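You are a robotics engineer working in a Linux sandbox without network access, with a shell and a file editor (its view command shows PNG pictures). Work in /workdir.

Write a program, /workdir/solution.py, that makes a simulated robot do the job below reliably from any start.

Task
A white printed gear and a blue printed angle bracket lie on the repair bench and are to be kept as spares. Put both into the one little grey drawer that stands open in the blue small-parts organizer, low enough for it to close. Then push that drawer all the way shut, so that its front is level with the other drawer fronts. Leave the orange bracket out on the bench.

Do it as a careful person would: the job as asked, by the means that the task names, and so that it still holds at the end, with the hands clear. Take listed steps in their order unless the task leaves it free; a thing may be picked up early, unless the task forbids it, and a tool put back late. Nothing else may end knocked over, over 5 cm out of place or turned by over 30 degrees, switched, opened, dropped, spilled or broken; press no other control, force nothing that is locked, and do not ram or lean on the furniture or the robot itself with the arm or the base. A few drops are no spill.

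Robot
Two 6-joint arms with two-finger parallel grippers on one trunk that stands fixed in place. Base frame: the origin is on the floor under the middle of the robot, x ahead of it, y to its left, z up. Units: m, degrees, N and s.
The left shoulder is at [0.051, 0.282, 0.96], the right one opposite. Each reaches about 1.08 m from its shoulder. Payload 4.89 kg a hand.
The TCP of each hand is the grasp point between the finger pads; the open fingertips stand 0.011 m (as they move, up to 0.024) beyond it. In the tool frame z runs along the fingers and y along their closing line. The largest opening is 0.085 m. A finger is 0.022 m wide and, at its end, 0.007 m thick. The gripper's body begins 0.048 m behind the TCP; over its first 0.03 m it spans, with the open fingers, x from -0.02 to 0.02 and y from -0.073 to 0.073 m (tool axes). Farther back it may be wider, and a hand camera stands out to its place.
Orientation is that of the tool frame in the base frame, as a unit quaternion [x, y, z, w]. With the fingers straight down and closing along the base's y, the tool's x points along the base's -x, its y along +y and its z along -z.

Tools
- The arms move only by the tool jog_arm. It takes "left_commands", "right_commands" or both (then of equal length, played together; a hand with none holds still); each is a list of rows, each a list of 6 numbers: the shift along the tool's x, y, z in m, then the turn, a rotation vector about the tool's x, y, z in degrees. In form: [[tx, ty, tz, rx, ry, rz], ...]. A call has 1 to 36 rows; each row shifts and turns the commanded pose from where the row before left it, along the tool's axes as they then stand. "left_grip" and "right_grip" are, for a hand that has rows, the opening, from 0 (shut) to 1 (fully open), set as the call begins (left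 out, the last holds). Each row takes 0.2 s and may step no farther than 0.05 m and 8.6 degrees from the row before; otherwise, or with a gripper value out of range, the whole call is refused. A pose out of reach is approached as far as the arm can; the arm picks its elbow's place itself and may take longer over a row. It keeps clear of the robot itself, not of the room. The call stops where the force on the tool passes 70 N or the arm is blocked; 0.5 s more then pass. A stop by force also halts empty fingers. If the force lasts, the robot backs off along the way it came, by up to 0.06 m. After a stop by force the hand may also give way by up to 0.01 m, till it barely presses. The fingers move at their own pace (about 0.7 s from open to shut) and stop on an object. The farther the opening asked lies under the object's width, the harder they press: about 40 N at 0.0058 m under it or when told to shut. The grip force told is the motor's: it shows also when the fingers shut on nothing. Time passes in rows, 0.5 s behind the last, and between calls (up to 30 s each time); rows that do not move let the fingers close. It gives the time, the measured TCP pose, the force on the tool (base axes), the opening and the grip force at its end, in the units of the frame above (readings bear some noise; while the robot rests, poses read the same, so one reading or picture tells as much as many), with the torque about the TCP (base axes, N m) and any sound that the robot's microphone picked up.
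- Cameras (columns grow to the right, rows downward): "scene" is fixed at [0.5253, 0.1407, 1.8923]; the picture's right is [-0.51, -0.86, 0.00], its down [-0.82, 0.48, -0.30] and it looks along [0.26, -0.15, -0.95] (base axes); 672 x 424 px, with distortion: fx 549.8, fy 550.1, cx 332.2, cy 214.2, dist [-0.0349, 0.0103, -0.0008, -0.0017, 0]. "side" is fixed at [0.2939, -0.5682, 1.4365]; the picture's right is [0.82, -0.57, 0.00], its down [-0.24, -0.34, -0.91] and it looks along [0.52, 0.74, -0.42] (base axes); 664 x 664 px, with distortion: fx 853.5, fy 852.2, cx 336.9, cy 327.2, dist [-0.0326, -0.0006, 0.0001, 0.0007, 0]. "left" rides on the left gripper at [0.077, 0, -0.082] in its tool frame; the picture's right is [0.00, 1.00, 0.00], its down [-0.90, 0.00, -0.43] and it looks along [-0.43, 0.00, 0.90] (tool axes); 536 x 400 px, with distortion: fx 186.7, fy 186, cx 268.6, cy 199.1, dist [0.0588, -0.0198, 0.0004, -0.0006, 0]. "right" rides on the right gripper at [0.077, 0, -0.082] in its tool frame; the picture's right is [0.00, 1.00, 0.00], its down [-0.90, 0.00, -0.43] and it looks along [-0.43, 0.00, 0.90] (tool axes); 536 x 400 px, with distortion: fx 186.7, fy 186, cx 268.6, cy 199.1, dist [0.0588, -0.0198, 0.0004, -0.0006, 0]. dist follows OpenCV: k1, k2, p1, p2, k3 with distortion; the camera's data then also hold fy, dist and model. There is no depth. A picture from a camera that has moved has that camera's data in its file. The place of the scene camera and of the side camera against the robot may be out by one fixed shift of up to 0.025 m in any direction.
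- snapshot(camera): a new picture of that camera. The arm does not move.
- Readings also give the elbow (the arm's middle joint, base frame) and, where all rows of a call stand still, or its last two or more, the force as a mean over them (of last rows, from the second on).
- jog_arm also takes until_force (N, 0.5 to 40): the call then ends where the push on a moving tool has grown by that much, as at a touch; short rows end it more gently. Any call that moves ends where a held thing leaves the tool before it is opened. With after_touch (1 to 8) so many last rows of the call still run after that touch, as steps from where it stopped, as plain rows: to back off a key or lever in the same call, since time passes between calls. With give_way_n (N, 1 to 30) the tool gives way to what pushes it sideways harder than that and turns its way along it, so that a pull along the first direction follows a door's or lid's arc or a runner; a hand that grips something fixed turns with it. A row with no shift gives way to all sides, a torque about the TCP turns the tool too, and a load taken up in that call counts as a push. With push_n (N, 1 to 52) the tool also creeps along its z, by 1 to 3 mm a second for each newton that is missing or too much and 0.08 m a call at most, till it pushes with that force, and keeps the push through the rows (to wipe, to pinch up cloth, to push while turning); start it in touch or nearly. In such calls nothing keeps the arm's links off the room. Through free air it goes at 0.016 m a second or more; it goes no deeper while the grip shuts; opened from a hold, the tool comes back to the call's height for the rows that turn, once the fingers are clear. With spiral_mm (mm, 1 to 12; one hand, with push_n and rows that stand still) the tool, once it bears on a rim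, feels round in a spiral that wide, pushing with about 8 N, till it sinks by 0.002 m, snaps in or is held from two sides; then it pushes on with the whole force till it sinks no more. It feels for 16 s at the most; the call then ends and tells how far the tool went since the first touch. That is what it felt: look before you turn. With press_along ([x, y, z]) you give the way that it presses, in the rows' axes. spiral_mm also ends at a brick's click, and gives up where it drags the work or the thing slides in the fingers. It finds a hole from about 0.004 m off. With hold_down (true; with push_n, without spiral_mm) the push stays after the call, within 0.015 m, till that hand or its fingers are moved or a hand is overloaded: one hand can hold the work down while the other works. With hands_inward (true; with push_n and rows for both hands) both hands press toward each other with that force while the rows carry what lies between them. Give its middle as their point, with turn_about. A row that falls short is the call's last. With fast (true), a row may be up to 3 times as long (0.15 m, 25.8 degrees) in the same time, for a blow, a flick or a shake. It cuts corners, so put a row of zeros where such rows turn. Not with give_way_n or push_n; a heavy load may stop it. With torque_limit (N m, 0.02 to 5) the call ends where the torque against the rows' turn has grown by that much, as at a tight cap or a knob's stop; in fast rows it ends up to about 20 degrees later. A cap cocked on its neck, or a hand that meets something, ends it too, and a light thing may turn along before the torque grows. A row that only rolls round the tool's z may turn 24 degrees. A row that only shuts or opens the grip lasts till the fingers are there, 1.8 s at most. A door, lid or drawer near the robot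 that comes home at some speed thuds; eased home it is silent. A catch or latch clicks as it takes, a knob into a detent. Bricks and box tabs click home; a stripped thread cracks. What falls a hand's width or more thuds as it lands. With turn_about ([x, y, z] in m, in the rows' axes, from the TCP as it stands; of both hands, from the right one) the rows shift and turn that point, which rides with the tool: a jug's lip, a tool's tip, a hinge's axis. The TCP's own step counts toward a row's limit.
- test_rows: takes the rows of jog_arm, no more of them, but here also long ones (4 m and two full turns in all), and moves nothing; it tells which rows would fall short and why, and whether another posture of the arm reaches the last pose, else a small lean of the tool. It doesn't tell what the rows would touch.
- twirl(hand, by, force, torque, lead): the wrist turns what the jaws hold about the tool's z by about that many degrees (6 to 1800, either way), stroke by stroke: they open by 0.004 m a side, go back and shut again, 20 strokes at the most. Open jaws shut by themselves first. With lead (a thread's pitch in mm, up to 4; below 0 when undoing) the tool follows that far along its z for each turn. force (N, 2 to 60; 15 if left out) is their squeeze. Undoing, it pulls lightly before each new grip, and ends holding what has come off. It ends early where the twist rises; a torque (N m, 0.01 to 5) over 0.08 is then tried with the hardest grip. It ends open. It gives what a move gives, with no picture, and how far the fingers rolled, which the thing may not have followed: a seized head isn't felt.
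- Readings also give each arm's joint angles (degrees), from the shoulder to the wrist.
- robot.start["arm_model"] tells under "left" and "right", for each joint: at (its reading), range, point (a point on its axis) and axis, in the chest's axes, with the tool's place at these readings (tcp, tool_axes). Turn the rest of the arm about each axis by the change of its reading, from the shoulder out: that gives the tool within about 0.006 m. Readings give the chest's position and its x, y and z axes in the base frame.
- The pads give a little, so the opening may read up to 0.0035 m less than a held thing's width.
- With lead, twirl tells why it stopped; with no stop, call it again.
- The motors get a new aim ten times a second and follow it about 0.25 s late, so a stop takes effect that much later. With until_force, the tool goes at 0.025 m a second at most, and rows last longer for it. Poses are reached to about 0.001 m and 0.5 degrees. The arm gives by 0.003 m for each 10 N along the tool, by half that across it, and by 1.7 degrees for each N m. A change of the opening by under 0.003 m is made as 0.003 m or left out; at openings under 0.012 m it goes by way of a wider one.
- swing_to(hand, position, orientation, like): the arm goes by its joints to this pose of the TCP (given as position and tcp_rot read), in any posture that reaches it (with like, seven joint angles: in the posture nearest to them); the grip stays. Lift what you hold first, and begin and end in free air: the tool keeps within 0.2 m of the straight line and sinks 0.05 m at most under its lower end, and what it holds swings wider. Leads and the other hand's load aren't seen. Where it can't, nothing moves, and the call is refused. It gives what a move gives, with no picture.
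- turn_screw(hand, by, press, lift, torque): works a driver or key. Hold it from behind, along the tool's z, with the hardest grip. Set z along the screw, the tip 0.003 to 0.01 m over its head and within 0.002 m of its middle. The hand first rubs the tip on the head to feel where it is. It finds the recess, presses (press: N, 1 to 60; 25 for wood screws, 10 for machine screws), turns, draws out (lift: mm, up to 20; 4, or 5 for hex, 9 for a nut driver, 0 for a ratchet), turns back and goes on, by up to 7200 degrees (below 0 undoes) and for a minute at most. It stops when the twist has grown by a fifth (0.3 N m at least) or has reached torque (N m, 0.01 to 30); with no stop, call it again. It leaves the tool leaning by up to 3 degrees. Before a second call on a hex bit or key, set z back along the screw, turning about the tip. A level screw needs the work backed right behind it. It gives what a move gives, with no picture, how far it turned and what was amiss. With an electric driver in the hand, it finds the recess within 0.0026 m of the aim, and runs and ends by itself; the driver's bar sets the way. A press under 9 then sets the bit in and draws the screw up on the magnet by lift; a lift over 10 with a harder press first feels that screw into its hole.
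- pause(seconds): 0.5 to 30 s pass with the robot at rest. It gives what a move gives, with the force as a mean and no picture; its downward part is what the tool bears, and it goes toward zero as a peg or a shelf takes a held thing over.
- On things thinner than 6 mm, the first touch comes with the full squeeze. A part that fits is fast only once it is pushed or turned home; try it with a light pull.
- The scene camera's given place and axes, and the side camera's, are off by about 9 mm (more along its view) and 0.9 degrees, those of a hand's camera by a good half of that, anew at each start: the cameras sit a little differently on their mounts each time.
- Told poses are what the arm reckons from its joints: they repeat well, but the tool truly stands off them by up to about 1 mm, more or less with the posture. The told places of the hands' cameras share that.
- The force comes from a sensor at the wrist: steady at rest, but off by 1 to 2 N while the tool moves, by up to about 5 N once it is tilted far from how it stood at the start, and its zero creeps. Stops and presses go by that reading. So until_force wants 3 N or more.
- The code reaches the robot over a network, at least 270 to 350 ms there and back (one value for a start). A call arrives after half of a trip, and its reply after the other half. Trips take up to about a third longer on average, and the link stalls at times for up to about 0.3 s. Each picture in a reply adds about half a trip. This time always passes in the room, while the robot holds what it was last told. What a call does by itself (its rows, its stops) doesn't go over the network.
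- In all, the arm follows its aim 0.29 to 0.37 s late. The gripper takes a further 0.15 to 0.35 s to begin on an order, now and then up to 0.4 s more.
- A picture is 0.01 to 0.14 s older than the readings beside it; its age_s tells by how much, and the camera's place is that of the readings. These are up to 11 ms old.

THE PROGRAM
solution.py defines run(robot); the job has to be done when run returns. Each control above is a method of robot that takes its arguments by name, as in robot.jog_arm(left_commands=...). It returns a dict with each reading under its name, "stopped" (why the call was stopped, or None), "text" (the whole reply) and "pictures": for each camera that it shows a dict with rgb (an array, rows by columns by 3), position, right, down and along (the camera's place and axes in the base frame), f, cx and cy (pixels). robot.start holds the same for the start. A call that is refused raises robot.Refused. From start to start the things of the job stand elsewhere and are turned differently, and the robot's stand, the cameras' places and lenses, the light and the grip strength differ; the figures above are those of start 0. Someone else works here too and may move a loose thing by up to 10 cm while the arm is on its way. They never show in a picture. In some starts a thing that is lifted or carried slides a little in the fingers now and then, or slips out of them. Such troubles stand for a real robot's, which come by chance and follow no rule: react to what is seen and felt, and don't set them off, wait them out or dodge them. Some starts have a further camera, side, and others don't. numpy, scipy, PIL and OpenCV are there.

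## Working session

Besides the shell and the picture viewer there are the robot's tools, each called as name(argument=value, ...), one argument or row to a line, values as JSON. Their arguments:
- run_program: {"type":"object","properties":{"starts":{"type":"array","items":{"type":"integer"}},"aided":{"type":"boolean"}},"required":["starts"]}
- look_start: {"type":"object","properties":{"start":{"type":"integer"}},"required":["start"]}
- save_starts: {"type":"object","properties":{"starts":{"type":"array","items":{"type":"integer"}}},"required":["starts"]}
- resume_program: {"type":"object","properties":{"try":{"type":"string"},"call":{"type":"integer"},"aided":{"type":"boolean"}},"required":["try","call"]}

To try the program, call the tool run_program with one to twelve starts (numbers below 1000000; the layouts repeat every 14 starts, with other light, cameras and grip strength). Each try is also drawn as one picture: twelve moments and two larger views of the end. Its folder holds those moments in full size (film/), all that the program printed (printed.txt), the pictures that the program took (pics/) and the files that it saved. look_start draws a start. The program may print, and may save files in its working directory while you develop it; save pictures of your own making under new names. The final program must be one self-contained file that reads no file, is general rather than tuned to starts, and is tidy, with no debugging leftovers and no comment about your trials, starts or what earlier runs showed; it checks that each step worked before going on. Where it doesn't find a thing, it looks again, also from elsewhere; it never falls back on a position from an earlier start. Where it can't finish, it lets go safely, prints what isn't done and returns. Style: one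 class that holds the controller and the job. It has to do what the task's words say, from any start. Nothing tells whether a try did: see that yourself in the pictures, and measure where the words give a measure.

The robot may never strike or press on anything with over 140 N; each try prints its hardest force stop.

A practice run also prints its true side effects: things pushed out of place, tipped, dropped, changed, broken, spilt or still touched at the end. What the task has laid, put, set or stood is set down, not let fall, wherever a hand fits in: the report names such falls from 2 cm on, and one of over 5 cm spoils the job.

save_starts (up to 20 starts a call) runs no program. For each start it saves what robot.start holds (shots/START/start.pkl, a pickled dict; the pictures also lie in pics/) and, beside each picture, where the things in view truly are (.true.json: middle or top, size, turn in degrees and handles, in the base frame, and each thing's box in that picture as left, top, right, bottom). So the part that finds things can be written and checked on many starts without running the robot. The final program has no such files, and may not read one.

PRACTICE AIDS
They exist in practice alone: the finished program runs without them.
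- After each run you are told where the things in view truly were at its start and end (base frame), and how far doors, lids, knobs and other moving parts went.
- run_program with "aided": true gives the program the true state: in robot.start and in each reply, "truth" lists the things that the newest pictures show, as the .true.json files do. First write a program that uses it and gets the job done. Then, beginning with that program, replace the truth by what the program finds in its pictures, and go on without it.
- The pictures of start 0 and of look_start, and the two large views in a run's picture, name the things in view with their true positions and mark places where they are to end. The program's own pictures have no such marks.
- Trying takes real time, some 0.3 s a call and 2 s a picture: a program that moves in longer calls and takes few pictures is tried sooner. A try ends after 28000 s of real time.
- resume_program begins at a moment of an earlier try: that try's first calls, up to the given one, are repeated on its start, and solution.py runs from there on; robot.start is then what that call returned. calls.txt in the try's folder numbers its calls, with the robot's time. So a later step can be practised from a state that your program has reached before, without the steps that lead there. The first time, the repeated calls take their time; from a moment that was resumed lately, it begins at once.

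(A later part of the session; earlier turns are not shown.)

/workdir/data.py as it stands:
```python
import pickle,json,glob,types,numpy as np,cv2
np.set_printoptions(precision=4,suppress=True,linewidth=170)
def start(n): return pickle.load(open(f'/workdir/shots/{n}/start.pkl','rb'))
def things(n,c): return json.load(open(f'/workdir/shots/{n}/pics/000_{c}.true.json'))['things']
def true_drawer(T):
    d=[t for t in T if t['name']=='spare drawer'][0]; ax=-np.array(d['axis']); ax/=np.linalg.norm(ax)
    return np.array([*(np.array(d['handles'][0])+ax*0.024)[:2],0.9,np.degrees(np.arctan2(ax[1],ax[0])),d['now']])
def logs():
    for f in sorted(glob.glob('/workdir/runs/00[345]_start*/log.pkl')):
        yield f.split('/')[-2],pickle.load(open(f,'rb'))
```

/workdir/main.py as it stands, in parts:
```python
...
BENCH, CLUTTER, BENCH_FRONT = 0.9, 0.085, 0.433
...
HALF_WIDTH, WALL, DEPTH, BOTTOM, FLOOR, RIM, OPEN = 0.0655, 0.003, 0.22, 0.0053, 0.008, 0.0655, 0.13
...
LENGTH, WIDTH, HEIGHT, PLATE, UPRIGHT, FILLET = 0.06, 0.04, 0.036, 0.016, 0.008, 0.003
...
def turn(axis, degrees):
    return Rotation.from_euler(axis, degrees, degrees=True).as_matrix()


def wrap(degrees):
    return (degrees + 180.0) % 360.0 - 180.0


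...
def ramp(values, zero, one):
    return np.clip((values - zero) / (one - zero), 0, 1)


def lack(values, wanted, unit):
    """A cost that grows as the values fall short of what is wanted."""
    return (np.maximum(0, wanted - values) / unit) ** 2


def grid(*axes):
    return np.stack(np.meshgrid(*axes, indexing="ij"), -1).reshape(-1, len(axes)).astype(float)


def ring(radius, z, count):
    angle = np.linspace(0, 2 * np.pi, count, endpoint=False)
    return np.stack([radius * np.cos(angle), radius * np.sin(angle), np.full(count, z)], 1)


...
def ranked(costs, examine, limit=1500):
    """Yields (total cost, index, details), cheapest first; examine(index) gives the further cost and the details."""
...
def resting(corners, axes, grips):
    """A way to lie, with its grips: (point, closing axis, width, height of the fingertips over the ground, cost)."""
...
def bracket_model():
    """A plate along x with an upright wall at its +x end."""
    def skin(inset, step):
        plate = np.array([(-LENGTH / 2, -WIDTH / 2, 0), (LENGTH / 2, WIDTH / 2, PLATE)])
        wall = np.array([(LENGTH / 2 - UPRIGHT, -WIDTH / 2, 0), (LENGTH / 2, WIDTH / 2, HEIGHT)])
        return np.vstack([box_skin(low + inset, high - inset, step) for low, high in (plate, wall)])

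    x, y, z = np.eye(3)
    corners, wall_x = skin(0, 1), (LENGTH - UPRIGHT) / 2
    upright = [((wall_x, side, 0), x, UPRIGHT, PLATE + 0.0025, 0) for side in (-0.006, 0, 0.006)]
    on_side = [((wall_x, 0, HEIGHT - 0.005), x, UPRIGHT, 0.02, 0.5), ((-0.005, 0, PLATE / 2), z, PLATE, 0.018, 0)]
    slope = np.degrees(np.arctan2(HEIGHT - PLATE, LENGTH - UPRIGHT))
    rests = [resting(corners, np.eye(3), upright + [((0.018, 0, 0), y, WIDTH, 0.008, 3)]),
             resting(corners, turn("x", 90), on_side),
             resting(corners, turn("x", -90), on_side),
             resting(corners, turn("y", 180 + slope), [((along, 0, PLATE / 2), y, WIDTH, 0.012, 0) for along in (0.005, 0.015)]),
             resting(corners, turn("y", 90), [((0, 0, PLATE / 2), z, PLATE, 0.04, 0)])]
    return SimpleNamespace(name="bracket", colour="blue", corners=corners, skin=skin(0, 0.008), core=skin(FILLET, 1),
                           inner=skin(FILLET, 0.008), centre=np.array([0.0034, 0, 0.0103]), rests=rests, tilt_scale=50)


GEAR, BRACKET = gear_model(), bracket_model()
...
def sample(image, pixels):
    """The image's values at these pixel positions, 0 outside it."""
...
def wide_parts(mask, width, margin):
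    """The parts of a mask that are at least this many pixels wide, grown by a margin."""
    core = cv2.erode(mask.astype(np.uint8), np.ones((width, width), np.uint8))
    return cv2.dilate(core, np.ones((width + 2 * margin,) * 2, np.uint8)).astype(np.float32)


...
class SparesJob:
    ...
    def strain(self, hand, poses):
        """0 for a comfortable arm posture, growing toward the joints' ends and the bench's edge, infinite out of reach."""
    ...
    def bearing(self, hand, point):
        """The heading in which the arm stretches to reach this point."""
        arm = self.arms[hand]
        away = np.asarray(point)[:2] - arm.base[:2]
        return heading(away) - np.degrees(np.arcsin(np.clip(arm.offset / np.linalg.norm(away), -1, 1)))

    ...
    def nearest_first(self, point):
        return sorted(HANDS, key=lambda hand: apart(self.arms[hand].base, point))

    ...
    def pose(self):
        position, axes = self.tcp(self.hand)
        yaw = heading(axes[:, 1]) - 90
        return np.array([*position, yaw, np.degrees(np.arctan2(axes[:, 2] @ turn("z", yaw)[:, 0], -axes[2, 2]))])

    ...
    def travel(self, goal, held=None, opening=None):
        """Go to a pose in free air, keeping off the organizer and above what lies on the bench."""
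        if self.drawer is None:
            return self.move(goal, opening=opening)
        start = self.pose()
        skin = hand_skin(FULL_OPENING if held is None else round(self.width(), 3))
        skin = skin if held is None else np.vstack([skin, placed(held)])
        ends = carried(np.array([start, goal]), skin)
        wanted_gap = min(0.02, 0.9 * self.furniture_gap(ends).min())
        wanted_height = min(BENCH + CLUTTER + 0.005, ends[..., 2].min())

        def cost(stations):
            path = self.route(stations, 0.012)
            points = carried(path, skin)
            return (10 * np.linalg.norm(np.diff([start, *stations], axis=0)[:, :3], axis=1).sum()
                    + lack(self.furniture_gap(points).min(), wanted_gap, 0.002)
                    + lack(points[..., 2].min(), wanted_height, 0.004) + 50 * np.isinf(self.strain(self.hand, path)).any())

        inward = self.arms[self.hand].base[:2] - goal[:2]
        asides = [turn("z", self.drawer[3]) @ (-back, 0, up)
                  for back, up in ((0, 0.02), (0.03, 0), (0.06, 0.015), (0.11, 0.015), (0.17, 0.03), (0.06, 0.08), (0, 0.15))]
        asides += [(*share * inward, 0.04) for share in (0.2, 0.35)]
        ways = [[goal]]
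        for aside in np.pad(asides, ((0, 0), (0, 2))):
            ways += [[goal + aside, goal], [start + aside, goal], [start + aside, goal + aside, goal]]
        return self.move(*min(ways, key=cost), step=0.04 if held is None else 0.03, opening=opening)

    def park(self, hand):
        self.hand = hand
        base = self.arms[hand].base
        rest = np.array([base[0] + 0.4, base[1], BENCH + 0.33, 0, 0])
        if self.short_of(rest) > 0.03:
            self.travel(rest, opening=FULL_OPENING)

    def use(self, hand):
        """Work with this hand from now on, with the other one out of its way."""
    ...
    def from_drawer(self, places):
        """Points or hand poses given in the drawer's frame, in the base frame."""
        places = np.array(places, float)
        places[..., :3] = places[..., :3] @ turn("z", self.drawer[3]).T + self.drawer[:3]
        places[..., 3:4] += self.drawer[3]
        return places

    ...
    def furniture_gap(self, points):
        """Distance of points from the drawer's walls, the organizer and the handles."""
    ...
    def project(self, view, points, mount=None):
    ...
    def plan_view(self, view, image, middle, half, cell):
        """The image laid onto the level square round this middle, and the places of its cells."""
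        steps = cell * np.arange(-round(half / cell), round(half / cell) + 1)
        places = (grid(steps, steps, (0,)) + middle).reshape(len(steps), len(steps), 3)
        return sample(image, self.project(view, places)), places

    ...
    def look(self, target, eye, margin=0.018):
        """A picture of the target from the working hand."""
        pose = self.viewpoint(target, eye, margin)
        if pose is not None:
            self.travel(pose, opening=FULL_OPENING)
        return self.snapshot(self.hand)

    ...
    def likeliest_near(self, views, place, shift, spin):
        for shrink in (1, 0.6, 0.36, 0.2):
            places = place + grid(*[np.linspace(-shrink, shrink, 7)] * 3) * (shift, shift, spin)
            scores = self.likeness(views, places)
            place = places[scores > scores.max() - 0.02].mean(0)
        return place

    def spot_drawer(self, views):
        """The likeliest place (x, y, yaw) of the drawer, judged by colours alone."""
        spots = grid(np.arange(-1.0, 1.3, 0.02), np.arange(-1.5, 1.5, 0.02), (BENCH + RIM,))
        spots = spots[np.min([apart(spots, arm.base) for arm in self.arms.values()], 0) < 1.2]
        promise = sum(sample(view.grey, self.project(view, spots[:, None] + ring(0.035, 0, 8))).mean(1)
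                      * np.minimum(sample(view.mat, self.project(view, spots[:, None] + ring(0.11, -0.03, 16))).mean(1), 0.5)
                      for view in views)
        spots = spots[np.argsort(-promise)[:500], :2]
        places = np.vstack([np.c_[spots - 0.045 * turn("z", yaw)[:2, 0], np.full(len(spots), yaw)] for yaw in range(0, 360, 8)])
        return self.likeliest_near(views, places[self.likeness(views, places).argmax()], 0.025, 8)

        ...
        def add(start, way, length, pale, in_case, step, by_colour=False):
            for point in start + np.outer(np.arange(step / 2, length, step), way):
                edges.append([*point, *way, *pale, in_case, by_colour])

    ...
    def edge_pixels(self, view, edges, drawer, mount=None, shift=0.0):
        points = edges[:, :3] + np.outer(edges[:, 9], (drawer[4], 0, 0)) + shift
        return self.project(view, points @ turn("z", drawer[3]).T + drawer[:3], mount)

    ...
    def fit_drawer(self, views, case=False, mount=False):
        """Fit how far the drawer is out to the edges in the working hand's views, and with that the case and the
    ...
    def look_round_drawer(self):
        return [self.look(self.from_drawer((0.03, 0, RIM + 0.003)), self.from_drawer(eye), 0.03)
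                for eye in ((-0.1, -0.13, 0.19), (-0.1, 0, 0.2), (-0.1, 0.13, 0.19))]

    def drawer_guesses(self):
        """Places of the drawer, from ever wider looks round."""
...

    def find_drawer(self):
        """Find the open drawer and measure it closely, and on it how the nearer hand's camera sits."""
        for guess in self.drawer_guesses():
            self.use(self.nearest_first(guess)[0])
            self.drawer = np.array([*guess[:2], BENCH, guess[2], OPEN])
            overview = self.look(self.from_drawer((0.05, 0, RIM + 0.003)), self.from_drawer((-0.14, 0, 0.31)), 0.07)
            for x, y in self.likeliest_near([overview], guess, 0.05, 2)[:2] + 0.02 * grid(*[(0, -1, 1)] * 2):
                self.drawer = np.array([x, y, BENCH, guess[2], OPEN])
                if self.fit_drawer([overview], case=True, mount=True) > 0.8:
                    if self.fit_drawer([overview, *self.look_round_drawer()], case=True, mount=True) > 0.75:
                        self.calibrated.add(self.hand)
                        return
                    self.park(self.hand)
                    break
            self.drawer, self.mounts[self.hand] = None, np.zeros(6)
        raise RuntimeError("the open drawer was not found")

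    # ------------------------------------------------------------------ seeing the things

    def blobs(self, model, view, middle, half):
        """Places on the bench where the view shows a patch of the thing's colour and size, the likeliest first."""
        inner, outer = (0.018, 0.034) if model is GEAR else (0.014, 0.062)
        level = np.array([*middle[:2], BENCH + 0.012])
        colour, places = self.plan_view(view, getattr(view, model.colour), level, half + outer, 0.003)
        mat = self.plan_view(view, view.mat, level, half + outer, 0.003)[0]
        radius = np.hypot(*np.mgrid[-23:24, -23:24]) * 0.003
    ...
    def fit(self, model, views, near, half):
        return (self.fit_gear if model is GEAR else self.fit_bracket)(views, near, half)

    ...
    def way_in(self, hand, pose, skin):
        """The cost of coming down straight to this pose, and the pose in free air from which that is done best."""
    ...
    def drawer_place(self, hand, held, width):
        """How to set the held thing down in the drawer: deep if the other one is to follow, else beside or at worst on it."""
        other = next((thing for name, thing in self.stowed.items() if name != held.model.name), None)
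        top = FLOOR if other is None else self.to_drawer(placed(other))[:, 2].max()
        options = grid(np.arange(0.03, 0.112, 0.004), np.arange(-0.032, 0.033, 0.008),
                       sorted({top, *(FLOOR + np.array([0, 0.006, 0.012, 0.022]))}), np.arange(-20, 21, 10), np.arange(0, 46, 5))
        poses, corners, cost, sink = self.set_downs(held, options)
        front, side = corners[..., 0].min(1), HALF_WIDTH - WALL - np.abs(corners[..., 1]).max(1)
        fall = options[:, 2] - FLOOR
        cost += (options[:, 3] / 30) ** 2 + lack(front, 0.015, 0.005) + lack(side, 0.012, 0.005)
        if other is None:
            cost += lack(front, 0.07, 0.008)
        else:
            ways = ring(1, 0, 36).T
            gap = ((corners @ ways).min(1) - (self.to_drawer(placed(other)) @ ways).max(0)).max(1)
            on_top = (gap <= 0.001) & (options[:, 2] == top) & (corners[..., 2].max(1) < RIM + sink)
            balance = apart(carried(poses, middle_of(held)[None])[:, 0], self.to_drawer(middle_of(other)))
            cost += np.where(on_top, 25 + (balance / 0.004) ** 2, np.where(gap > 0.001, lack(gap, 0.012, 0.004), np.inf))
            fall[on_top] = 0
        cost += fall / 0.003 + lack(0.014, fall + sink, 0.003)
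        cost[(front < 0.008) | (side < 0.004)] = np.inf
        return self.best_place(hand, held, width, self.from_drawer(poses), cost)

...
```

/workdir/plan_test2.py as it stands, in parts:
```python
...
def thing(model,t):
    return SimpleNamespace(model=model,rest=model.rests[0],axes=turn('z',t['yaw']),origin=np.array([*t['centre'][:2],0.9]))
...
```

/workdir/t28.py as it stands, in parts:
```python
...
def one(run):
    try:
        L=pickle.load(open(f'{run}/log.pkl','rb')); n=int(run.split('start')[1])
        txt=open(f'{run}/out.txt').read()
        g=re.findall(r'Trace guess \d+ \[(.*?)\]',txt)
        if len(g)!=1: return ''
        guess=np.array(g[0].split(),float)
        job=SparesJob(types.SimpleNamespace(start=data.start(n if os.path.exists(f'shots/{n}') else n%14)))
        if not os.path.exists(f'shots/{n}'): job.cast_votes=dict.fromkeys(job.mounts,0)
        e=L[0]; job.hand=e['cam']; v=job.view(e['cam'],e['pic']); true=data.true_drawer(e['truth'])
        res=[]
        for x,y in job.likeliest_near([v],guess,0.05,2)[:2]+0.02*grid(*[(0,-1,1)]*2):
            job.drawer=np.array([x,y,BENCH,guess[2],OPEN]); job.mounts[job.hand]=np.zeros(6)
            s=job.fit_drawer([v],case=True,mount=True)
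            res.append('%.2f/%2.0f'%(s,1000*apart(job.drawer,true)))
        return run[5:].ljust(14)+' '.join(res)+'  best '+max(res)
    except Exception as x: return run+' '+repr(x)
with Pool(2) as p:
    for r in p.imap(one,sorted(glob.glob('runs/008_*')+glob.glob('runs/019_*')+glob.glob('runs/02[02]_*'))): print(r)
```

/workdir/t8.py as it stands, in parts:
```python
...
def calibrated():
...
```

```bash
cd /workdir; python - <<'E'
s=open('main.py').read()
old=s[s.index("    def find_drawer(self):"):s.index("    # ------------------------------------------------------------------ seeing the things")]
new='''    def fit_overview(self, overview, guess):
        """Fit the organizer from many places round a guess and keep the best fit; returns the share of edges it meets."""
        fits = []
        for x, y in self.likeliest_near([overview], guess, 0.05, 2)[:2] + grid(*[np.linspace(-0.027, 0.027, 4)] * 2):
            self.drawer, self.mounts[self.hand] = np.array([x, y, BENCH, guess[2], OPEN]), np.zeros(6)
            fits.append((self.fit_drawer([overview], case=True, mount=True), self.drawer, self.mounts[self.hand]))
        share, self.drawer, self.mounts[self.hand] = max(fits, key=lambda fit: fit[0])
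        return share

    def find_drawer(self):
        """Find the open drawer and measure it closely, and on it how the nearer hand's camera sits."""
        for guess in self.drawer_guesses():
            self.use(self.nearest_first(guess)[0])
            self.drawer = np.array([*guess[:2], BENCH, guess[2], OPEN])
            overview = self.look(self.from_drawer((0.05, 0, RIM + 0.003)), self.from_drawer((-0.14, 0, 0.31)), 0.07)
            if self.fit_overview(overview, guess) > 0.75:
                if self.fit_drawer([overview, *self.look_round_drawer()], case=True, mount=True) > 0.75:
                    self.calibrated.add(self.hand)
                    return
                self.park(self.hand)
            self.drawer, self.mounts[self.hand] = None, np.zeros(6)
        raise RuntimeError("the open drawer was not found")

'''
s=s.replace(old,new); open('main.py','w').write(s)
t=open('t28.py').read()
t=t.replace("0.02*grid(*[(0,-1,1)]*2)","grid(*[np.linspace(-0.027, 0.027, 4)] * 2)").replace("' '.join(res)+","str(sum(r[:4]>'0.81' for r in res))+").replace("glob.glob('runs/008_*')+","glob.glob('runs/01[23]_*')+")
open('t28.py','w').write(t)
E
python t28.py
```

```text
012_start1    9  best 0.87/ 3
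012_start13   5  best 0.88/ 7
012_start8    10  best 0.91/ 9
013_start10   8  best 0.84/ 9
013_start13   6  best 0.88/ 7
013_start5    8  best 0.94/ 6
013_start7    7  best 0.89/ 6
019_start207  10  best 0.83/ 5
019_start220  10  best 0.86/ 4

019_start244  7  best 0.86/ 1
019_start245  4  best 0.85/ 1
019_start253  6  best 0.89/ 2
019_start259  10  best 0.88/ 6
019_start279  11  best 0.90/ 8
020_start204  3  best 0.87/ 1
020_start206  7  best 0.91/13
020_start216  10  best 0.92/ 3
020_start219  9  best 0.90/ 7
020_start239  6  best 0.90/ 7
020_start241  9  best 0.87/ 3
020_start242  12  best 0.92/ 4
020_start268  10  best 0.91/ 5
022_start1    9  best 0.85/ 3
022_start13   6  best 0.88/ 7
022_start206  7  best 0.90/13
022_start239  6  best 0.90/ 7
022_start253  7  best 0.88/ 2
022_start6    8  best 0.89/ 1
```

```bash
cd /workdir; awk 'length>120{print FILENAME":"FNR": "length": "$0}' main.py; python -m pyflakes main.py 2>&1 | head
```

```text
main.py:24: 122: # The tint of the bench mat in white light, as log(green / red) and log(blue / green), and how far a cast may shift these.
main.py:165: 129:              resting(corners, turn("y", 180 + slope), [((along, 0, PLATE / 2), y, WIDTH, 0.012, 0) for along in (0.005, 0.015)]),
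main.py:234: 123:     """A picture with its camera's data, soft masks of the colours that matter, and what the black gripper leaves clear."""
main.py:243: 121:         focus=np.array([picture["f"], picture.get("fy", picture["f"])]), centre=np.array([picture["cx"], picture["cy"]]),
main.py:294: 123:         """0 for a comfortable arm posture, growing toward the joints' ends and the bench's edge, infinite out of reach."""
main.py:413: 123:                     + lack(points[..., 2].min(), wanted_height, 0.004) + 50 * np.isinf(self.strain(self.hand, path)).any())
main.py:417: 126:                   for back, up in ((0, 0.02), (0.03, 0), (0.06, 0.015), (0.11, 0.015), (0.17, 0.03), (0.06, 0.08), (0, 0.15))]
main.py:475: 129:             nearest = np.minimum(nearest, sum(np.maximum(0, np.maximum(a - c, c - b)) ** 2 for c, a, b in zip(local, low, high)))
main.py:508: 124:         self.clutter = SimpleNamespace(corner=corner, cell=cell, distance=cell * distance if filled.any() else distance + 1,
main.py:509: 134:                                        free_spots=points[height == 0].reshape(*shape[:2], 3)[::5, ::5][cell * room[::5, ::5] > 0.055])
main.py:558: 121:         usable[usable] = (self.furniture_gap(points).min(1) > margin) & (points[..., 2].min(1) > BENCH + CLUTTER + 0.008)
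main.py:582: 127:             points = np.stack([places[:, :1] + cos * x - sin * y, places[:, 1:2] + sin * x + cos * y, BENCH + z + 0 * cos], -1)
main.py:599: 125:                       * np.minimum(sample(view.mat, self.project(view, spots[:, None] + ring(0.11, -0.03, 16))).mean(1), 0.5)
main.py:602: 128:         places = np.vstack([np.c_[spots - 0.045 * turn("z", yaw)[:2, 0], np.full(len(spots), yaw)] for yaw in range(0, 360, 8)])
main.py:649: 128:         """The edge points in the clear, their normals in the picture, where along these it has such an edge, and how surely."""
main.py:652: 124:         along, pale = (self.edge_pixels(view, edges, self.drawer, shift=0.001 * edges[:, i:i + 3]) - pixels for i in (3, 6))
main.py:715: 122:         """Fit the organizer from many places round a guess and keep the best fit; returns the share of edges it meets."""
main.py:760: 124:         shade, pale = (self.plan_view(view, image, middle, half + 0.028, 0.001)[0] for image in (view.shade, view.dim_grey))
main.py:769: 126:         return (np.array([teeth, 0.5 * np.maximum(bore, -0.1)]) * ramp(cv2.blur(pale, (25, 25)), 0.2, 0.5))[:, 28:-28, 28:-28]
main.py:788: 122:         """The eye, how far the blue patch reaches each way on the level of the middle, and which ends are seen freely."""
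main.py:811: 134:             return SimpleNamespace(model=BRACKET, rest=rest, axes=axes, origin=values[:3] - (0, 0, (BRACKET.corners @ axes[2]).min()))
main.py:819: 124:         fit, rest = min(((least_squares(misses, [*centre[:2], ground, yaw, 0, 0], args=(rest,), loss="soft_l1", max_nfev=15,
main.py:821: 128:                          for rest in BRACKET.rests for yaw in np.radians(np.arange(0, 360, 60))), key=lambda pair: pair[0].cost)
main.py:860: 132:         views = [overview] + [self.look(place, place + ahead @ eye) for eye in ((0, -0.09, 0.18), (0.06, 0, 0.19), (0, 0.09, 0.18))]
main.py:930: 127:             tip = thing.axes @ point + thing.origin + turn("z", pose[3]) @ (0.008 * np.sin(lean), 0, 0.011 * abs(np.sin(lean)))
main.py:939: 126:             costs.append(np.inf if askew > 33 else cost + (askew / 20) ** 2 + (tilt / thing.model.tilt_scale) ** 2 + 4 * tried
main.py:940: 123:                          + ((off_centre - 0.003) / 0.012) ** 2 + 0.2 * (wrap(pose[3] - self.bearing(hand, tip)) / 90) ** 2)
main.py:949: 128:             yield SimpleNamespace(cost=cost, pose=poses[index], above=above, width=options[index][0], opening=options[index][1])
main.py:964: 126:         for cost, index, above in ranked(costs + self.strain(hand, poses) + 0.3, lambda i: self.way_in(hand, poses[i], skin)):
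main.py:969: 126:         """How to set the held thing down in the drawer: deep if the other one is to follow, else beside or at worst on it."""
main.py:973: 129:                        sorted({top, *(FLOOR + np.array([0, 0.006, 0.012, 0.022]))}), np.arange(-20, 21, 10), np.arange(0, 46, 5))
main.py:985: 121:             cost += np.where(on_top, 25 + (balance / 0.004) ** 2, np.where(gap > 0.001, lack(gap, 0.012, 0.004), np.inf))
main.py:1004: 122:         tilts = [tilt for tilt in range(20, 46, 5) if self.strain(hand, self.from_drawer([0.06, 0, 0.06, 0, tilt])) < 1.2]
main.py:1017: 124:                     found.append(SimpleNamespace(cost=extra + grasp.cost + place.cost, hand=hand, grasp=grasp, place=place))
main.py:1023: 124:         """The best plan that brings the thing into the drawer or, if it is awkward to take, to a handier place; or None."""
main.py:1112: 129:         tilt = min((45, 40, 35, 30), key=lambda t: self.strain(self.hand, self.push_pose(out + 0.008, t)) + ((t - 30) / 12) ** 2)
python3.13: No module named pyflakes
```

```bash
cd /workdir; cp main.py main_v3.py; cat > /tmp/wrap.py <<'E'
s=open('main.py').read()
def r(a,b):
    global s
    assert s.count(a)==1,(s.count(a),a)
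    s=s.replace(a,b)
r("# The tint of the bench mat in white light, as log(green / red) and log(blue / green), and how far a cast may shift these.",
  "# The tint of the bench mat in white light, as log(green / red) and log(blue / green), and how a cast may shift it.")
r('''             resting(corners, turn("y", 180 + slope), [((along, 0, PLATE / 2), y, WIDTH, 0.012, 0) for along in (0.005, 0.015)]),
''','''             resting(corners, turn("y", 180 + slope), overturned),
''')
r('''    slope = np.degrees(np.arctan2(HEIGHT - PLATE, LENGTH - UPRIGHT))
''','''    overturned = [((along, 0, PLATE / 2), y, WIDTH, 0.012, 0) for along in (0.005, 0.015)]
    slope = np.degrees(np.arctan2(HEIGHT - PLATE, LENGTH - UPRIGHT))
''')
r("soft masks of the colours that matter, and what the black gripper leaves clear.","soft masks of the colours that matter, and what the gripper leaves clear.")
r('''        focus=np.array([picture["f"], picture.get("fy", picture["f"])]), centre=np.array([picture["cx"], picture["cy"]]),
        dist=np.array(picture.get("dist", np.zeros(5))), clear=1 - wide_parts(rgb.max(2) < 60, 15, 12),
''','''        focus=np.array([picture["f"], picture.get("fy", picture["f"])]),
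        centre=np.array([picture["cx"], picture["cy"]]), dist=np.array(picture.get("dist", np.zeros(5))),
        clear=1 - wide_parts(rgb.max(2) < 60, 15, 12),
''')
r("0 for a comfortable arm posture, growing toward the joints' ends and the bench's edge, infinite out of reach.","0 for an easy arm posture, growing toward the joints' ends and the bench's edge, infinite out of reach.")
r('''                    + lack(points[..., 2].min(), wanted_height, 0.004) + 50 * np.isinf(self.strain(self.hand, path)).any())
''','''                    + lack(points[..., 2].min(), wanted_height, 0.004)
                    + 50 * np.isinf(self.strain(self.hand, path)).any())
''')
r('''        asides = [turn("z", self.drawer[3]) @ (-back, 0, up)
                  for back, up in ((0, 0.02), (0.03, 0), (0.06, 0.015), (0.11, 0.015), (0.17, 0.03), (0.06, 0.08), (0, 0.15))]
''','''        retreats = (0, 0.02), (0.03, 0), (0.06, 0.015), (0.11, 0.015), (0.17, 0.03), (0.06, 0.08), (0, 0.15)
        asides = [turn("z", self.drawer[3]) @ (-back, 0, up) for back, up in retreats]
''')
r('''            nearest = np.minimum(nearest, sum(np.maximum(0, np.maximum(a - c, c - b)) ** 2 for c, a, b in zip(local, low, high)))
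''','''            square = sum(np.maximum(0, np.maximum(a - c, c - b)) ** 2 for c, a, b in zip(local, low, high))
            nearest = np.minimum(nearest, square)
''')
r('''        self.clutter = SimpleNamespace(corner=corner, cell=cell, distance=cell * distance if filled.any() else distance + 1,
                                       free_spots=points[height == 0].reshape(*shape[:2], 3)[::5, ::5][cell * room[::5, ::5] > 0.055])
''','''        self.clutter = SimpleNamespace(
            corner=corner, cell=cell, distance=cell * distance if filled.any() else distance + 1,
            free_spots=points[height == 0].reshape(*shape[:2], 3)[::5, ::5][cell * room[::5, ::5] > 0.055])
''')
r('''        usable[usable] = (self.furniture_gap(points).min(1) > margin) & (points[..., 2].min(1) > BENCH + CLUTTER + 0.008)
''','''        high_enough = points[..., 2].min(1) > BENCH + CLUTTER + 0.008
        usable[usable] = high_enough & (self.furniture_gap(points).min(1) > margin)
''')
r('''            points = np.stack([places[:, :1] + cos * x - sin * y, places[:, 1:2] + sin * x + cos * y, BENCH + z + 0 * cos], -1)
''','''            points = np.stack([places[:, :1] + cos * x - sin * y,
                               places[:, 1:2] + sin * x + cos * y, BENCH + z + 0 * cos], -1)
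''')
r('''        promise = sum(sample(view.grey, self.project(view, spots[:, None] + ring(0.035, 0, 8))).mean(1)
                      * np.minimum(sample(view.mat, self.project(view, spots[:, None] + ring(0.11, -0.03, 16))).mean(1), 0.5)
                      for view in views)
''','''        within, around = spots[:, None] + ring(0.035, 0, 8), spots[:, None] + ring(0.11, -0.03, 16)
        promise = sum(sample(view.grey, self.project(view, within)).mean(1)
                      * np.minimum(sample(view.mat, self.project(view, around)).mean(1), 0.5) for view in views)
''')
r('''np.full(len(spots), yaw)] for yaw in range(0, 360, 8)])
''','''np.full(len(spots), yaw)]
                            for yaw in range(0, 360, 8)])
''')
r("The edge points in the clear, their normals in the picture, where along these it has such an edge, and how surely.","The clear edge points, their normals in the picture, where along these it shows an edge, and how surely.")
r('''        along, pale = (self.edge_pixels(view, edges, self.drawer, shift=0.001 * edges[:, i:i + 3]) - pixels for i in (3, 6))
''','''        along, pale = (self.edge_pixels(view, edges, self.drawer, shift=0.001 * way) - pixels
                       for way in (edges[:, 3:6], edges[:, 6:9]))
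''')
r("Fit the organizer from many places round a guess and keep the best fit; returns the share of edges it meets.","Fit the organizer from many places round a guess and keep the best; returns the share of edges it meets.")
r('''        shade, pale = (self.plan_view(view, image, middle, half + 0.028, 0.001)[0] for image in (view.shade, view.dim_grey))
''','''        shade, pale = (self.plan_view(view, image, middle, half + 0.028, 0.001)[0]
                       for image in (view.shade, view.dim_grey))
''')
r('''        return (np.array([teeth, 0.5 * np.maximum(bore, -0.1)]) * ramp(cv2.blur(pale, (25, 25)), 0.2, 0.5))[:, 28:-28, 28:-28]
''','''        signs = np.array([teeth, 0.5 * np.maximum(bore, -0.1)]) * ramp(cv2.blur(pale, (25, 25)), 0.2, 0.5)
        return signs[:, 28:-28, 28:-28]
''')
r("The eye, how far the blue patch reaches each way on the level of the middle, and which ends are seen freely.","The eye, how far the blue patch reaches each way on the middle's level, and which ends are seen freely.")
r('''            return SimpleNamespace(model=BRACKET, rest=rest, axes=axes, origin=values[:3] - (0, 0, (BRACKET.corners @ axes[2]).min()))
''','''            origin = values[:3] - (0, 0, (BRACKET.corners @ axes[2]).min())
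            return SimpleNamespace(model=BRACKET, rest=rest, axes=axes, origin=origin)
''')
r('''        fit, rest = min(((least_squares(misses, [*centre[:2], ground, yaw, 0, 0], args=(rest,), loss="soft_l1", max_nfev=15,
                                        x_scale=[0.01] * 3 + [0.3] * 3), rest)
                         for rest in BRACKET.rests for yaw in np.radians(np.arange(0, 360, 60))), key=lambda pair: pair[0].cost)
''','''        fits = [(least_squares(misses, [*centre[:2], ground, yaw, 0, 0], args=(rest,), loss="soft_l1", max_nfev=15,
                               x_scale=[0.01] * 3 + [0.3] * 3), rest)
                for rest in BRACKET.rests for yaw in np.radians(np.arange(0, 360, 60))]
        fit, rest = min(fits, key=lambda pair: pair[0].cost)
''')
r('''        views = [overview] + [self.look(place, place + ahead @ eye) for eye in ((0, -0.09, 0.18), (0.06, 0, 0.19), (0, 0.09, 0.18))]
''','''        views = [overview] + [self.look(place, place + ahead @ eye)
                              for eye in ((0, -0.09, 0.18), (0.06, 0, 0.19), (0, 0.09, 0.18))]
''')
r('''            tip = thing.axes @ point + thing.origin + turn("z", pose[3]) @ (0.008 * np.sin(lean), 0, 0.011 * abs(np.sin(lean)))
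''','''            allowance = turn("z", pose[3]) @ (0.008 * np.sin(lean), 0, 0.011 * abs(np.sin(lean)))
            tip = thing.axes @ point + thing.origin + allowance
''')
r('''            costs.append(np.inf if askew > 33 else cost + (askew / 20) ** 2 + (tilt / thing.model.tilt_scale) ** 2 + 4 * tried
                         + ((off_centre - 0.003) / 0.012) ** 2 + 0.2 * (wrap(pose[3] - self.bearing(hand, tip)) / 90) ** 2)
''','''            cost += (askew / 20) ** 2 + (tilt / thing.model.tilt_scale) ** 2 + ((off_centre - 0.003) / 0.012) ** 2
            cost += 4 * tried + 0.2 * (wrap(pose[3] - self.bearing(hand, tip)) / 90) ** 2
            costs.append(np.inf if askew > 33 else cost)
''')
r('''            yield SimpleNamespace(cost=cost, pose=poses[index], above=above, width=options[index][0], opening=options[index][1])
''','''            width, opening = options[index]
            yield SimpleNamespace(cost=cost, pose=poses[index], above=above, width=width, opening=opening)
''')
r('''        for cost, index, above in ranked(costs + self.strain(hand, poses) + 0.3, lambda i: self.way_in(hand, poses[i], skin)):
''','''        costs = costs + self.strain(hand, poses) + 0.3
        for cost, index, above in ranked(costs, lambda i: self.way_in(hand, poses[i], skin)):
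''')
r("How to set the held thing down in the drawer: deep if the other one is to follow, else beside or at worst on it.","How to set the held thing down in the drawer: deep if the other is to follow, else by it, at worst on it.")
r('''        options = grid(np.arange(0.03, 0.112, 0.004), np.arange(-0.032, 0.033, 0.008),
                       sorted({top, *(FLOOR + np.array([0, 0.006, 0.012, 0.022]))}), np.arange(-20, 21, 10), np.arange(0, 46, 5))
''','''        heights = sorted({top, *(FLOOR + np.array([0, 0.006, 0.012, 0.022]))})
        options = grid(np.arange(0.03, 0.112, 0.004), np.arange(-0.032, 0.033, 0.008), heights,
                       np.arange(-20, 21, 10), np.arange(0, 46, 5))
''')
r('''            cost += np.where(on_top, 25 + (balance / 0.004) ** 2, np.where(gap > 0.001, lack(gap, 0.012, 0.004), np.inf))
''','''            beside = np.where(gap > 0.001, lack(gap, 0.012, 0.004), np.inf)
            cost += np.where(on_top, 25 + (balance / 0.004) ** 2, beside)
''')
r('''        tilts = [tilt for tilt in range(20, 46, 5) if self.strain''','''        tilts = [tilt for tilt in range(20, 46, 5)
                 if self.strain''')
r('''                    found.append(SimpleNamespace(cost=extra + grasp.cost + place.cost, hand=hand, grasp=grasp, place=place))
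''','''                    cost = extra + grasp.cost + place.cost
                    found.append(SimpleNamespace(cost=cost, hand=hand, grasp=grasp, place=place))
''')
r("The best plan that brings the thing into the drawer or, if it is awkward to take, to a handier place; or None.","The best plan to bring the thing into the drawer or, if it lies awkwardly, to a handier place; or None.")
r('''        tilt = min((45, 40, 35, 30), key=lambda t: self.strain''','''        tilt = min((45, 40, 35, 30),
                   key=lambda t: self.strain''')
open('main.py','w').write(s)
E
python /tmp/wrap.py && awk 'length>120{print FILENAME":"FNR": "length": "$0}' main.py; python plan_test2.py 0 1 6 13 > /tmp/new.txt; cp main.py /tmp/main_new.py; cp main_v3.py main.py; python plan_test2.py 0 1 6 13 > /tmp/old.txt; cp /tmp/main_new.py main.py; diff <(sed -E 's/[0-9.]+s$//' /tmp/old.txt) <(sed -E 's/[0-9.]+s$//' /tmp/new.txt) && echo same; cat /tmp/new.txt; grep -n -i "truth\|open(\|pickle\|start [0-9]\|trial" main.py
```

```text
same
== 0 left [ 0.9    0.196  0.9   -0.     0.13 ]
   gear left [  0.767   0.098   0.935 -13.     10.   ] 0.018 0.55 | [0.083 0.    0.047] 0 25.0 1.31 [-0.04   0.     0.078  0.     0.   ] 3.5s
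      x 0.07 0.12 y -0.025 0.025
   bracket left [  0.735  -0.168   0.945 -85.     15.   ] 0.008 0.23 | [ 0.04  -0.01   0.053] 0 15.0 0.71 [0.    0.    0.077 0.    0.   ] 2.1s
      x 0.018 0.058 y -0.014 0.046
== 1 left [ 0.004  0.9    0.9   90.     0.13 ]
   gear left [ -0.011   0.671   0.935 201.     10.   ] 0.018 1.05 | [ 0.083 -0.     0.047] 0 25.0 1.31 [-0.    -0.04   0.077  0.     0.   ] 4.5s
      x 0.07 0.12 y -0.025 0.025
   bracket left [   0.252    0.67     0.944 -241.      10.   ] 0.008 0.18 | [0.041 0.01  0.052] 0 10.0 0.64 [0.    0.    0.078 0.    0.   ] 2.3s
      x 0.018 0.058 y -0.046 0.014
== 6 left [ 1.     0.296  0.9   -0.     0.13 ]
   gear left [ 0.828  0.243  0.936  2.    20.   ] 0.018 1.56 | [0.078 0.    0.048] 0 40.0 1.88 [-0.04   0.     0.077  0.     0.   ] 2.6s
      x 0.071 0.12 y -0.025 0.025
   bracket left [  0.774  -0.144   0.945 263.     30.   ] 0.008 0.75 | [ 0.038 -0.01   0.055] 0 25.0 2.92 [0.    0.    0.077 0.    8.   ] 3.0s
      x 0.016 0.056 y -0.014 0.046
== 13 left [ 0.604  0.669  0.9   45.     0.13 ]
   gear left [ 0.523  0.566  0.935 38.    10.   ] 0.018 0.55 | [0.083 0.    0.047] 0 25.0 1.31 [-0.028 -0.028  0.078  0.     0.   ] 4.6s
      x 0.07 0.12 y -0.025 0.025
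   bracket left [  0.514   0.465   0.944 -44.     10.   ] 0.008 0.32 | [0.041 0.01  0.052] 0 10.0 0.64 [0.    0.    0.078 0.    0.   ] 2.1s
      x 0.018 0.058 y -0.046 0.014
```

```bash
cd /workdir; cp main.py solution.py; python -c "import solution"
```

```text
(no output)
```

run_program(
  starts=[1008,1009,1010,1011,1012,1013,1014],
)

```text
start 1008: the program ran to its end; ended at 181 s after 72 calls; force stops 0; side effects: none; picture: runs/023_start1008/film.png
truly, at the start (base frame, m): printed gear middle [0.77, 0.097, 0.909], turned 107.0 degrees; spare compartment top [0.984, 0.196, 0.908], turned -90.0 degrees; printed bracket middle [0.761, -0.164, 0.92], turned -175.0 degrees; spare drawer middle [0.997, 0.196, 0.925], slid to 0.13 (shut 0.0, open 0.16); pliers middle [0.718, 0.342, 0.908], turned -20.0 degrees
truly, at the end (base frame, m): printed gear middle [1.123, 0.194, 0.917], turned 123.0 degrees; spare compartment top [1.114, 0.196, 0.908], turned -90.0 degrees; printed bracket middle [1.067, 0.21, 0.926], turned -90.0 degrees; spare drawer middle [1.127, 0.196, 0.925], slid to -0.0 (shut 0.0, open 0.16); wire brush middle [0.693, -0.283, 0.918], turned 178.0 degrees; belt pulley middle [0.67, -0.56, 0.908], turned 180.0 degrees; ball bearing middle [0.7, -0.48, 0.903], turned 180.0 degrees; pliers middle [0.718, 0.342, 0.908], turned -20.0 degrees; cross screwdriver middle [0.7, 0.6, 0.915], turned -75.0 degrees
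truly, parts that move: spare drawer slides from 0 (shut) to 160 (open) mm: 130 at the start, -0 to 130 on the way, -0 at the end; spring drawer slides from 0 (shut) to 160 (open) mm: 0 at the start, 0 to 0 on the way, 0 at the end; desiccant drawer slides from 0 (shut) to 160 (open) mm: 0 at the start, 0 to 0 on the way, 0 at the end; pulley drawer slides from 0 (shut) to 160 (open) mm: 0 at the start, 0 to 0 on the way, 0 at the end; board drawer slides from 0 (shut) to 160 (open) mm: 0 at the start, 0 to 0 on the way, 0 at the end; saver drawer slides from 0 (shut) to 160 (open) mm: 0 at the start, 0 to 0 on the way, 0 at the end; bearing drawer slides from 0 (shut) to 160 (open) mm: 0 at the start, 0 to 0 on the way, 0 at the end; thumbwheel drawer slides from 0 (shut) to 160 (open) mm: 0 at the start, 0 to 0 on the way, 0 at the end
Done: the gear and the bracket are in the drawer, and it is shut.

start 1009: the program ran to its end; ended at 273 s after 106 calls; force stops 0; side effects: none; picture: runs/023_start1009/film.png
truly, at the start (base frame, m): printed gear middle [-0.014, 0.67, 0.909], turned 66.0 degrees; spare compartment top [0.004, 0.984, 0.908], turned 0.0 degrees; printed bracket middle [0.276, 0.68, 0.918], turned -151.0 degrees; spare drawer middle [0.004, 0.997, 0.925], slid to 0.13 (shut 0.0, open 0.16); worn brass nozzle middle [0.42, 0.8, 0.974], turned 0.0 degrees; printed bracket middle [0.189, 0.7, 0.918], turned -90.0 degrees; wire brush middle [0.483, 0.693, 0.918], turned -92.0 degrees; test rig flywheel middle [0.656, 0.948, 1.006], turned to 0.0 degrees (shut 0.0, open 360.0); test rig motor clamp middle [0.656, 0.939, 0.988], turned to -0.0 degrees (shut 0.0, open 110.0)
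truly, at the end (base frame, m): printed gear middle [0.004, 1.12, 0.917], turned -51.0 degrees; spare compartment top [0.004, 1.114, 0.908], turned 0.0 degrees; printed bracket middle [-0.011, 1.063, 0.926], turned 1.0 degrees; spare drawer middle [0.004, 1.127, 0.925], slid to -0.0 (shut 0.0, open 0.16); wire brush middle [0.483, 0.693, 0.918], turned -92.0 degrees
truly, parts that move: spare drawer slides from 0 (shut) to 160 (open) mm: 130 at the start, -0 to 130 on the way, -0 at the end; test rig flywheel turns from 0 (shut) to 360 (open) degrees: 0 at the start, 0 to 0 on the way, 0 at the end; test rig motor clamp turns from 0 (shut) to 110 (open) degrees: -0 at the start, -0 to -0 on the way, -0 at the end; spring drawer slides from 0 (shut) to 160 (open) mm: 0 at the start, 0 to 0 on the way, 0 at the end; pulley drawer slides from 0 (shut) to 160 (open) mm: 0 at the start, 0 to 0 on the way, 0 at the end; desiccant drawer slides from 0 (shut) to 160 (open) mm: 0 at the start, 0 to 0 on the way, 0 at the end; board drawer slides from 0 (shut) to 160 (open) mm: 0 at the start, 0 to 0 on the way, 0 at the end; saver drawer slides from 0 (shut) to 160 (open) mm: 0 at the start, 0 to 0 on the way, 0 at the end
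Done: the gear and the bracket are in the drawer, and it is shut.

start 1010: the program ran to its end; ended at 219 s after 85 calls; force stops 0; side effects: none; picture: runs/023_start1010/film.png
truly, at the start (base frame, m): printed gear middle [0.722, -0.112, 0.909], turned 156.0 degrees; spare compartment top [0.984, -0.054, 0.908], turned -90.0 degrees; printed bracket middle [0.627, -0.329, 0.918], turned 41.0 degrees; spare drawer middle [0.997, -0.054, 0.925], slid to 0.13 (shut 0.0, open 0.16); printed bracket middle [0.7, -0.435, 0.918], turned -180.0 degrees; wire brush middle [0.693, -0.533, 0.918], turned 178.0 degrees
truly, at the end (base frame, m): printed gear middle [1.12, -0.047, 0.917], turned 149.0 degrees; printed bracket middle [1.064, -0.071, 0.926], turned 90.0 degrees; spare drawer middle [1.127, -0.054, 0.925], slid to -0.0 (shut 0.0, open 0.16); wire brush middle [0.693, -0.533, 0.918], turned 178.0 degrees; printed bracket middle [0.7, -0.435, 0.918], turned -180.0 degrees; cross screwdriver middle [0.7, 0.35, 0.915], turned -75.0 degrees; hex key set middle [0.7, 0.6, 0.914], turned -90.0 degrees
truly, parts that move: spare drawer slides from 0 (shut) to 160 (open) mm: 130 at the start, -0 to 130 on the way, -0 at the end; spring drawer slides from 0 (shut) to 160 (open) mm: 0 at the start, 0 to 0 on the way, 0 at the end; desiccant drawer slides from 0 (shut) to 160 (open) mm: 0 at the start, 0 to 0 on the way, 0 at the end; pulley drawer slides from 0 (shut) to 160 (open) mm: 0 at the start, 0 to 0 on the way, 0 at the end; board drawer slides from 0 (shut) to 160 (open) mm: 0 at the start, 0 to 0 on the way, 0 at the end; saver drawer slides from 0 (shut) to 160 (open) mm: 0 at the start, 0 to 0 on the way, 0 at the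 end; bearing drawer slides from 0 (shut) to 160 (open) mm: 0 at the start, 0 to 0 on the way, 0 at the end; thumbwheel drawer slides from 0 (shut) to 160 (open) mm: 0 at the start, 0 to 0 on the way, 0 at the end
Done: the gear and the bracket are in the drawer, and it is shut.

start 1011: the program ran to its end; ended at 198 s after 72 calls; force stops 0; side effects: none; picture: runs/023_start1011/film.png
truly, at the start (base frame, m): printed gear middle [0.701, -0.198, 0.909], turned -38.0 degrees; spare compartment top [1.034, -0.054, 0.908], turned -90.0 degrees; printed bracket middle [0.803, -0.193, 0.918], turned -121.0 degrees; spare drawer middle [1.047, -0.054, 0.925], slid to 0.13 (shut 0.0, open 0.16); pliers middle [0.768, 0.093, 0.908], turned -20.0 degrees; printed bracket middle [0.75, -0.434, 0.918], turned -180.0 degrees
truly, at the end (base frame, m): printed gear middle [1.175, -0.046, 0.917], turned -61.0 degrees; spare compartment top [1.164, -0.054, 0.908], turned -90.0 degrees; printed bracket middle [1.114, -0.046, 0.926], turned -90.0 degrees; spare drawer middle [1.177, -0.054, 0.925], slid to -0.0 (shut 0.0, open 0.16); wire brush middle [0.743, -0.533, 0.918], turned 178.0 degrees; printed bracket middle [0.75, -0.434, 0.918], turned -180.0 degrees; cross screwdriver middle [0.75, 0.35, 0.915], turned -75.0 degrees
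truly, parts that move: spare drawer slides from 0 (shut) to 160 (open) mm: 130 at the start, -0 to 130 on the way, -0 at the end; spring drawer slides from 0 (shut) to 160 (open) mm: 0 at the start, 0 to 0 on the way, 0 at the end; desiccant drawer slides from 0 (shut) to 160 (open) mm: 0 at the start, 0 to 0 on the way, 0 at the end; pulley drawer slides from 0 (shut) to 160 (open) mm: 0 at the start, 0 to 0 on the way, 0 at the end; board drawer slides from 0 (shut) to 160 (open) mm: 0 at the start, 0 to 0 on the way, 0 at the end; saver drawer slides from 0 (shut) to 160 (open) mm: 0 at the start, 0 to 0 on the way, 0 at the end; bearing drawer slides from 0 (shut) to 160 (open) mm: 0 at the start, 0 to 0 on the way, 0 at the end; hot end drawer slides from 0 (shut) to 370 (open) mm: 0 at the start, 0 to 0 on the way, 0 at the end
Done: the gear and the bracket are in the drawer, and it is shut.

start 1012: the program ran to its end; ended at 186 s after 72 calls; force stops 0; side effects: none; picture: runs/023_start1012/film.png
truly, at the start (base frame, m): printed gear middle [0.603, 0.037, 0.909], turned 14.0 degrees; spare compartment top [0.934, 0.146, 0.908], turned -90.0 degrees; printed bracket middle [0.698, 0.0, 0.918], turned 69.0 degrees; spare drawer middle [0.947, 0.146, 0.925], slid to 0.13 (shut 0.0, open 0.16); pliers middle [0.668, 0.292, 0.908], turned -20.0 degrees; printed bracket middle [0.62, -0.1, 0.918], turned 180.0 degrees
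truly, at the end (base frame, m): printed gear middle [1.069, 0.145, 0.917], turned 45.0 degrees; printed bracket middle [1.015, 0.129, 0.926], turned 90.0 degrees; spare drawer middle [1.077, 0.146, 0.925], slid to -0.0 (shut 0.0, open 0.16); wire brush middle [0.643, -0.333, 0.918], turned 178.0 degrees; ball bearing middle [0.65, -0.53, 0.903], turned 180.0 degrees; cross screwdriver middle [0.65, 0.55, 0.915], turned -75.0 degrees; pliers middle [0.668, 0.292, 0.908], turned -20.0 degrees; belt pulley middle [0.62, -0.61, 0.908], turned 180.0 degrees; new brass nozzle middle [0.64, -0.19, 0.904], turned 180.0 degrees
truly, parts that move: spare drawer slides from 0 (shut) to 160 (open) mm: 130 at the start, -0 to 130 on the way, -0 at the end; spring drawer slides from 0 (shut) to 160 (open) mm: 0 at the start, 0 to 0 on the way, 0 at the end; desiccant drawer slides from 0 (shut) to 160 (open) mm: 0 at the start, 0 to 0 on the way, 0 at the end; pulley drawer slides from 0 (shut) to 160 (open) mm: 0 at the start, 0 to 0 on the way, 0 at the end; board drawer slides from 0 (shut) to 160 (open) mm: 0 at the start, 0 to 0 on the way, 0 at the end; saver drawer slides from 0 (shut) to 160 (open) mm: 0 at the start, 0 to 0 on the way, 0 at the end; bearing drawer slides from 0 (shut) to 160 (open) mm: 0 at the start, 0 to 0 on the way, 0 at the end; thumbwheel drawer slides from 0 (shut) to 160 (open) mm: 0 at the start, 0 to 0 on the way, 0 at the end
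Done: the gear and the bracket are in the drawer, and it is shut.

start 1013: the program ran to its end; ended at 186 s after 72 calls; force stops 0; side effects: none; picture: runs/023_start1013/film.png
truly, at the start (base frame, m): printed gear middle [0.729, -0.127, 0.909], turned 66.0 degrees; spare compartment top [0.934, -0.054, 0.908], turned -90.0 degrees; printed bracket middle [0.644, -0.144, 0.918], turned -119.0 degrees; spare drawer middle [0.947, -0.054, 0.925], slid to 0.13 (shut 0.0, open 0.16); pliers middle [0.668, 0.092, 0.908], turned -20.0 degrees
truly, at the end (base frame, m): printed gear middle [1.069, -0.055, 0.917], turned 49.0 degrees; spare compartment top [1.064, -0.054, 0.908], turned -90.0 degrees; printed bracket middle [1.012, -0.039, 0.926], turned -91.0 degrees; spare drawer middle [1.077, -0.054, 0.925], slid to -0.0 (shut 0.0, open 0.16); wire brush middle [0.643, -0.533, 0.918], turned 178.0 degrees; cross screwdriver middle [0.65, 0.35, 0.915], turned -75.0 degrees; hex key set middle [0.65, 0.6, 0.914], turned -90.0 degrees; printed bracket middle [0.698, -0.3, 0.918], turned 180.0 degrees
truly, parts that move: spare drawer slides from 0 (shut) to 160 (open) mm: 130 at the start, -0 to 130 on the way, -0 at the end; spring drawer slides from 0 (shut) to 160 (open) mm: 0 at the start, 0 to 0 on the way, 0 at the end; pulley drawer slides from 0 (shut) to 160 (open) mm: 0 at the start, 0 to 0 on the way, 0 at the end; desiccant drawer slides from 0 (shut) to 160 (open) mm: 0 at the start, 0 to 0 on the way, 0 at the end; board drawer slides from 0 (shut) to 160 (open) mm: 0 at the start, 0 to 0 on the way, 0 at the end; saver drawer slides from 0 (shut) to 160 (open) mm: 0 at the start, 0 to 0 on the way, 0 at the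 end; bearing drawer slides from 0 (shut) to 160 (open) mm: 0 at the start, 0 to 0 on the way, 0 at the end; thumbwheel drawer slides from 0 (shut) to 160 (open) mm: 0 at the start, 0 to 0 on the way, 0 at the end
Done: the gear and the bracket are in the drawer, and it is shut.

start 1014: the program ran to its end; ended at 237 s after 85 calls; force stops 0; side effects: none; picture: runs/023_start1014/film.png
truly, at the start (base frame, m): printed gear middle [0.833, 0.243, 0.909], turned 92.0 degrees; spare compartment top [1.084, 0.296, 0.908], turned -90.0 degrees; printed bracket middle [0.8, -0.149, 0.918], turned 173.0 degrees; spare drawer middle [1.097, 0.296, 0.925], slid to 0.13 (shut 0.0, open 0.16); wire brush middle [0.794, -0.184, 0.918], turned 178.0 degrees; new brass nozzle middle [0.79, -0.04, 0.904], turned 180.0 degrees; printed bracket middle [0.8, -0.099, 0.918], turned 180.0 degrees; pliers middle [0.818, 0.442, 0.908], turned -20.0 degrees
truly, at the end (base frame, m): printed gear middle [1.22, 0.295, 0.917], turned 91.0 degrees; printed bracket middle [1.161, 0.311, 0.926], turned -90.0 degrees; spare drawer middle [1.227, 0.296, 0.925], slid to -0.0 (shut 0.0, open 0.16); belt pulley middle [0.77, -0.46, 0.908], turned 180.0 degrees
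truly, parts that move: spare drawer slides from 0 (shut) to 160 (open) mm: 130 at the start, -0 to 130.5 on the way, -0 at the end; spring drawer slides from 0 (shut) to 160 (open) mm: 0 at the start, 0 to 0 on the way, 0 at the end; desiccant drawer slides from 0 (shut) to 160 (open) mm: 0 at the start, 0 to 0 on the way, 0 at the end; pulley drawer slides from 0 (shut) to 160 (open) mm: 0 at the start, 0 to 0 on the way, 0 at the end; board drawer slides from 0 (shut) to 160 (open) mm: 0 at the start, 0 to 0 on the way, 0 at the end; saver drawer slides from 0 (shut) to 160 (open) mm: 0 at the start, 0 to 0 on the way, 0 at the end; bearing drawer slides from 0 (shut) to 160 (open) mm: 0 at the start, 0 to 0 on the way, 0 at the end; thumbwheel drawer slides from 0 (shut) to 160 (open) mm: 0 at the start, 0 to 0 on the way, 0 at the end
Done: the gear and the bracket are in the drawer, and it is shut.
```

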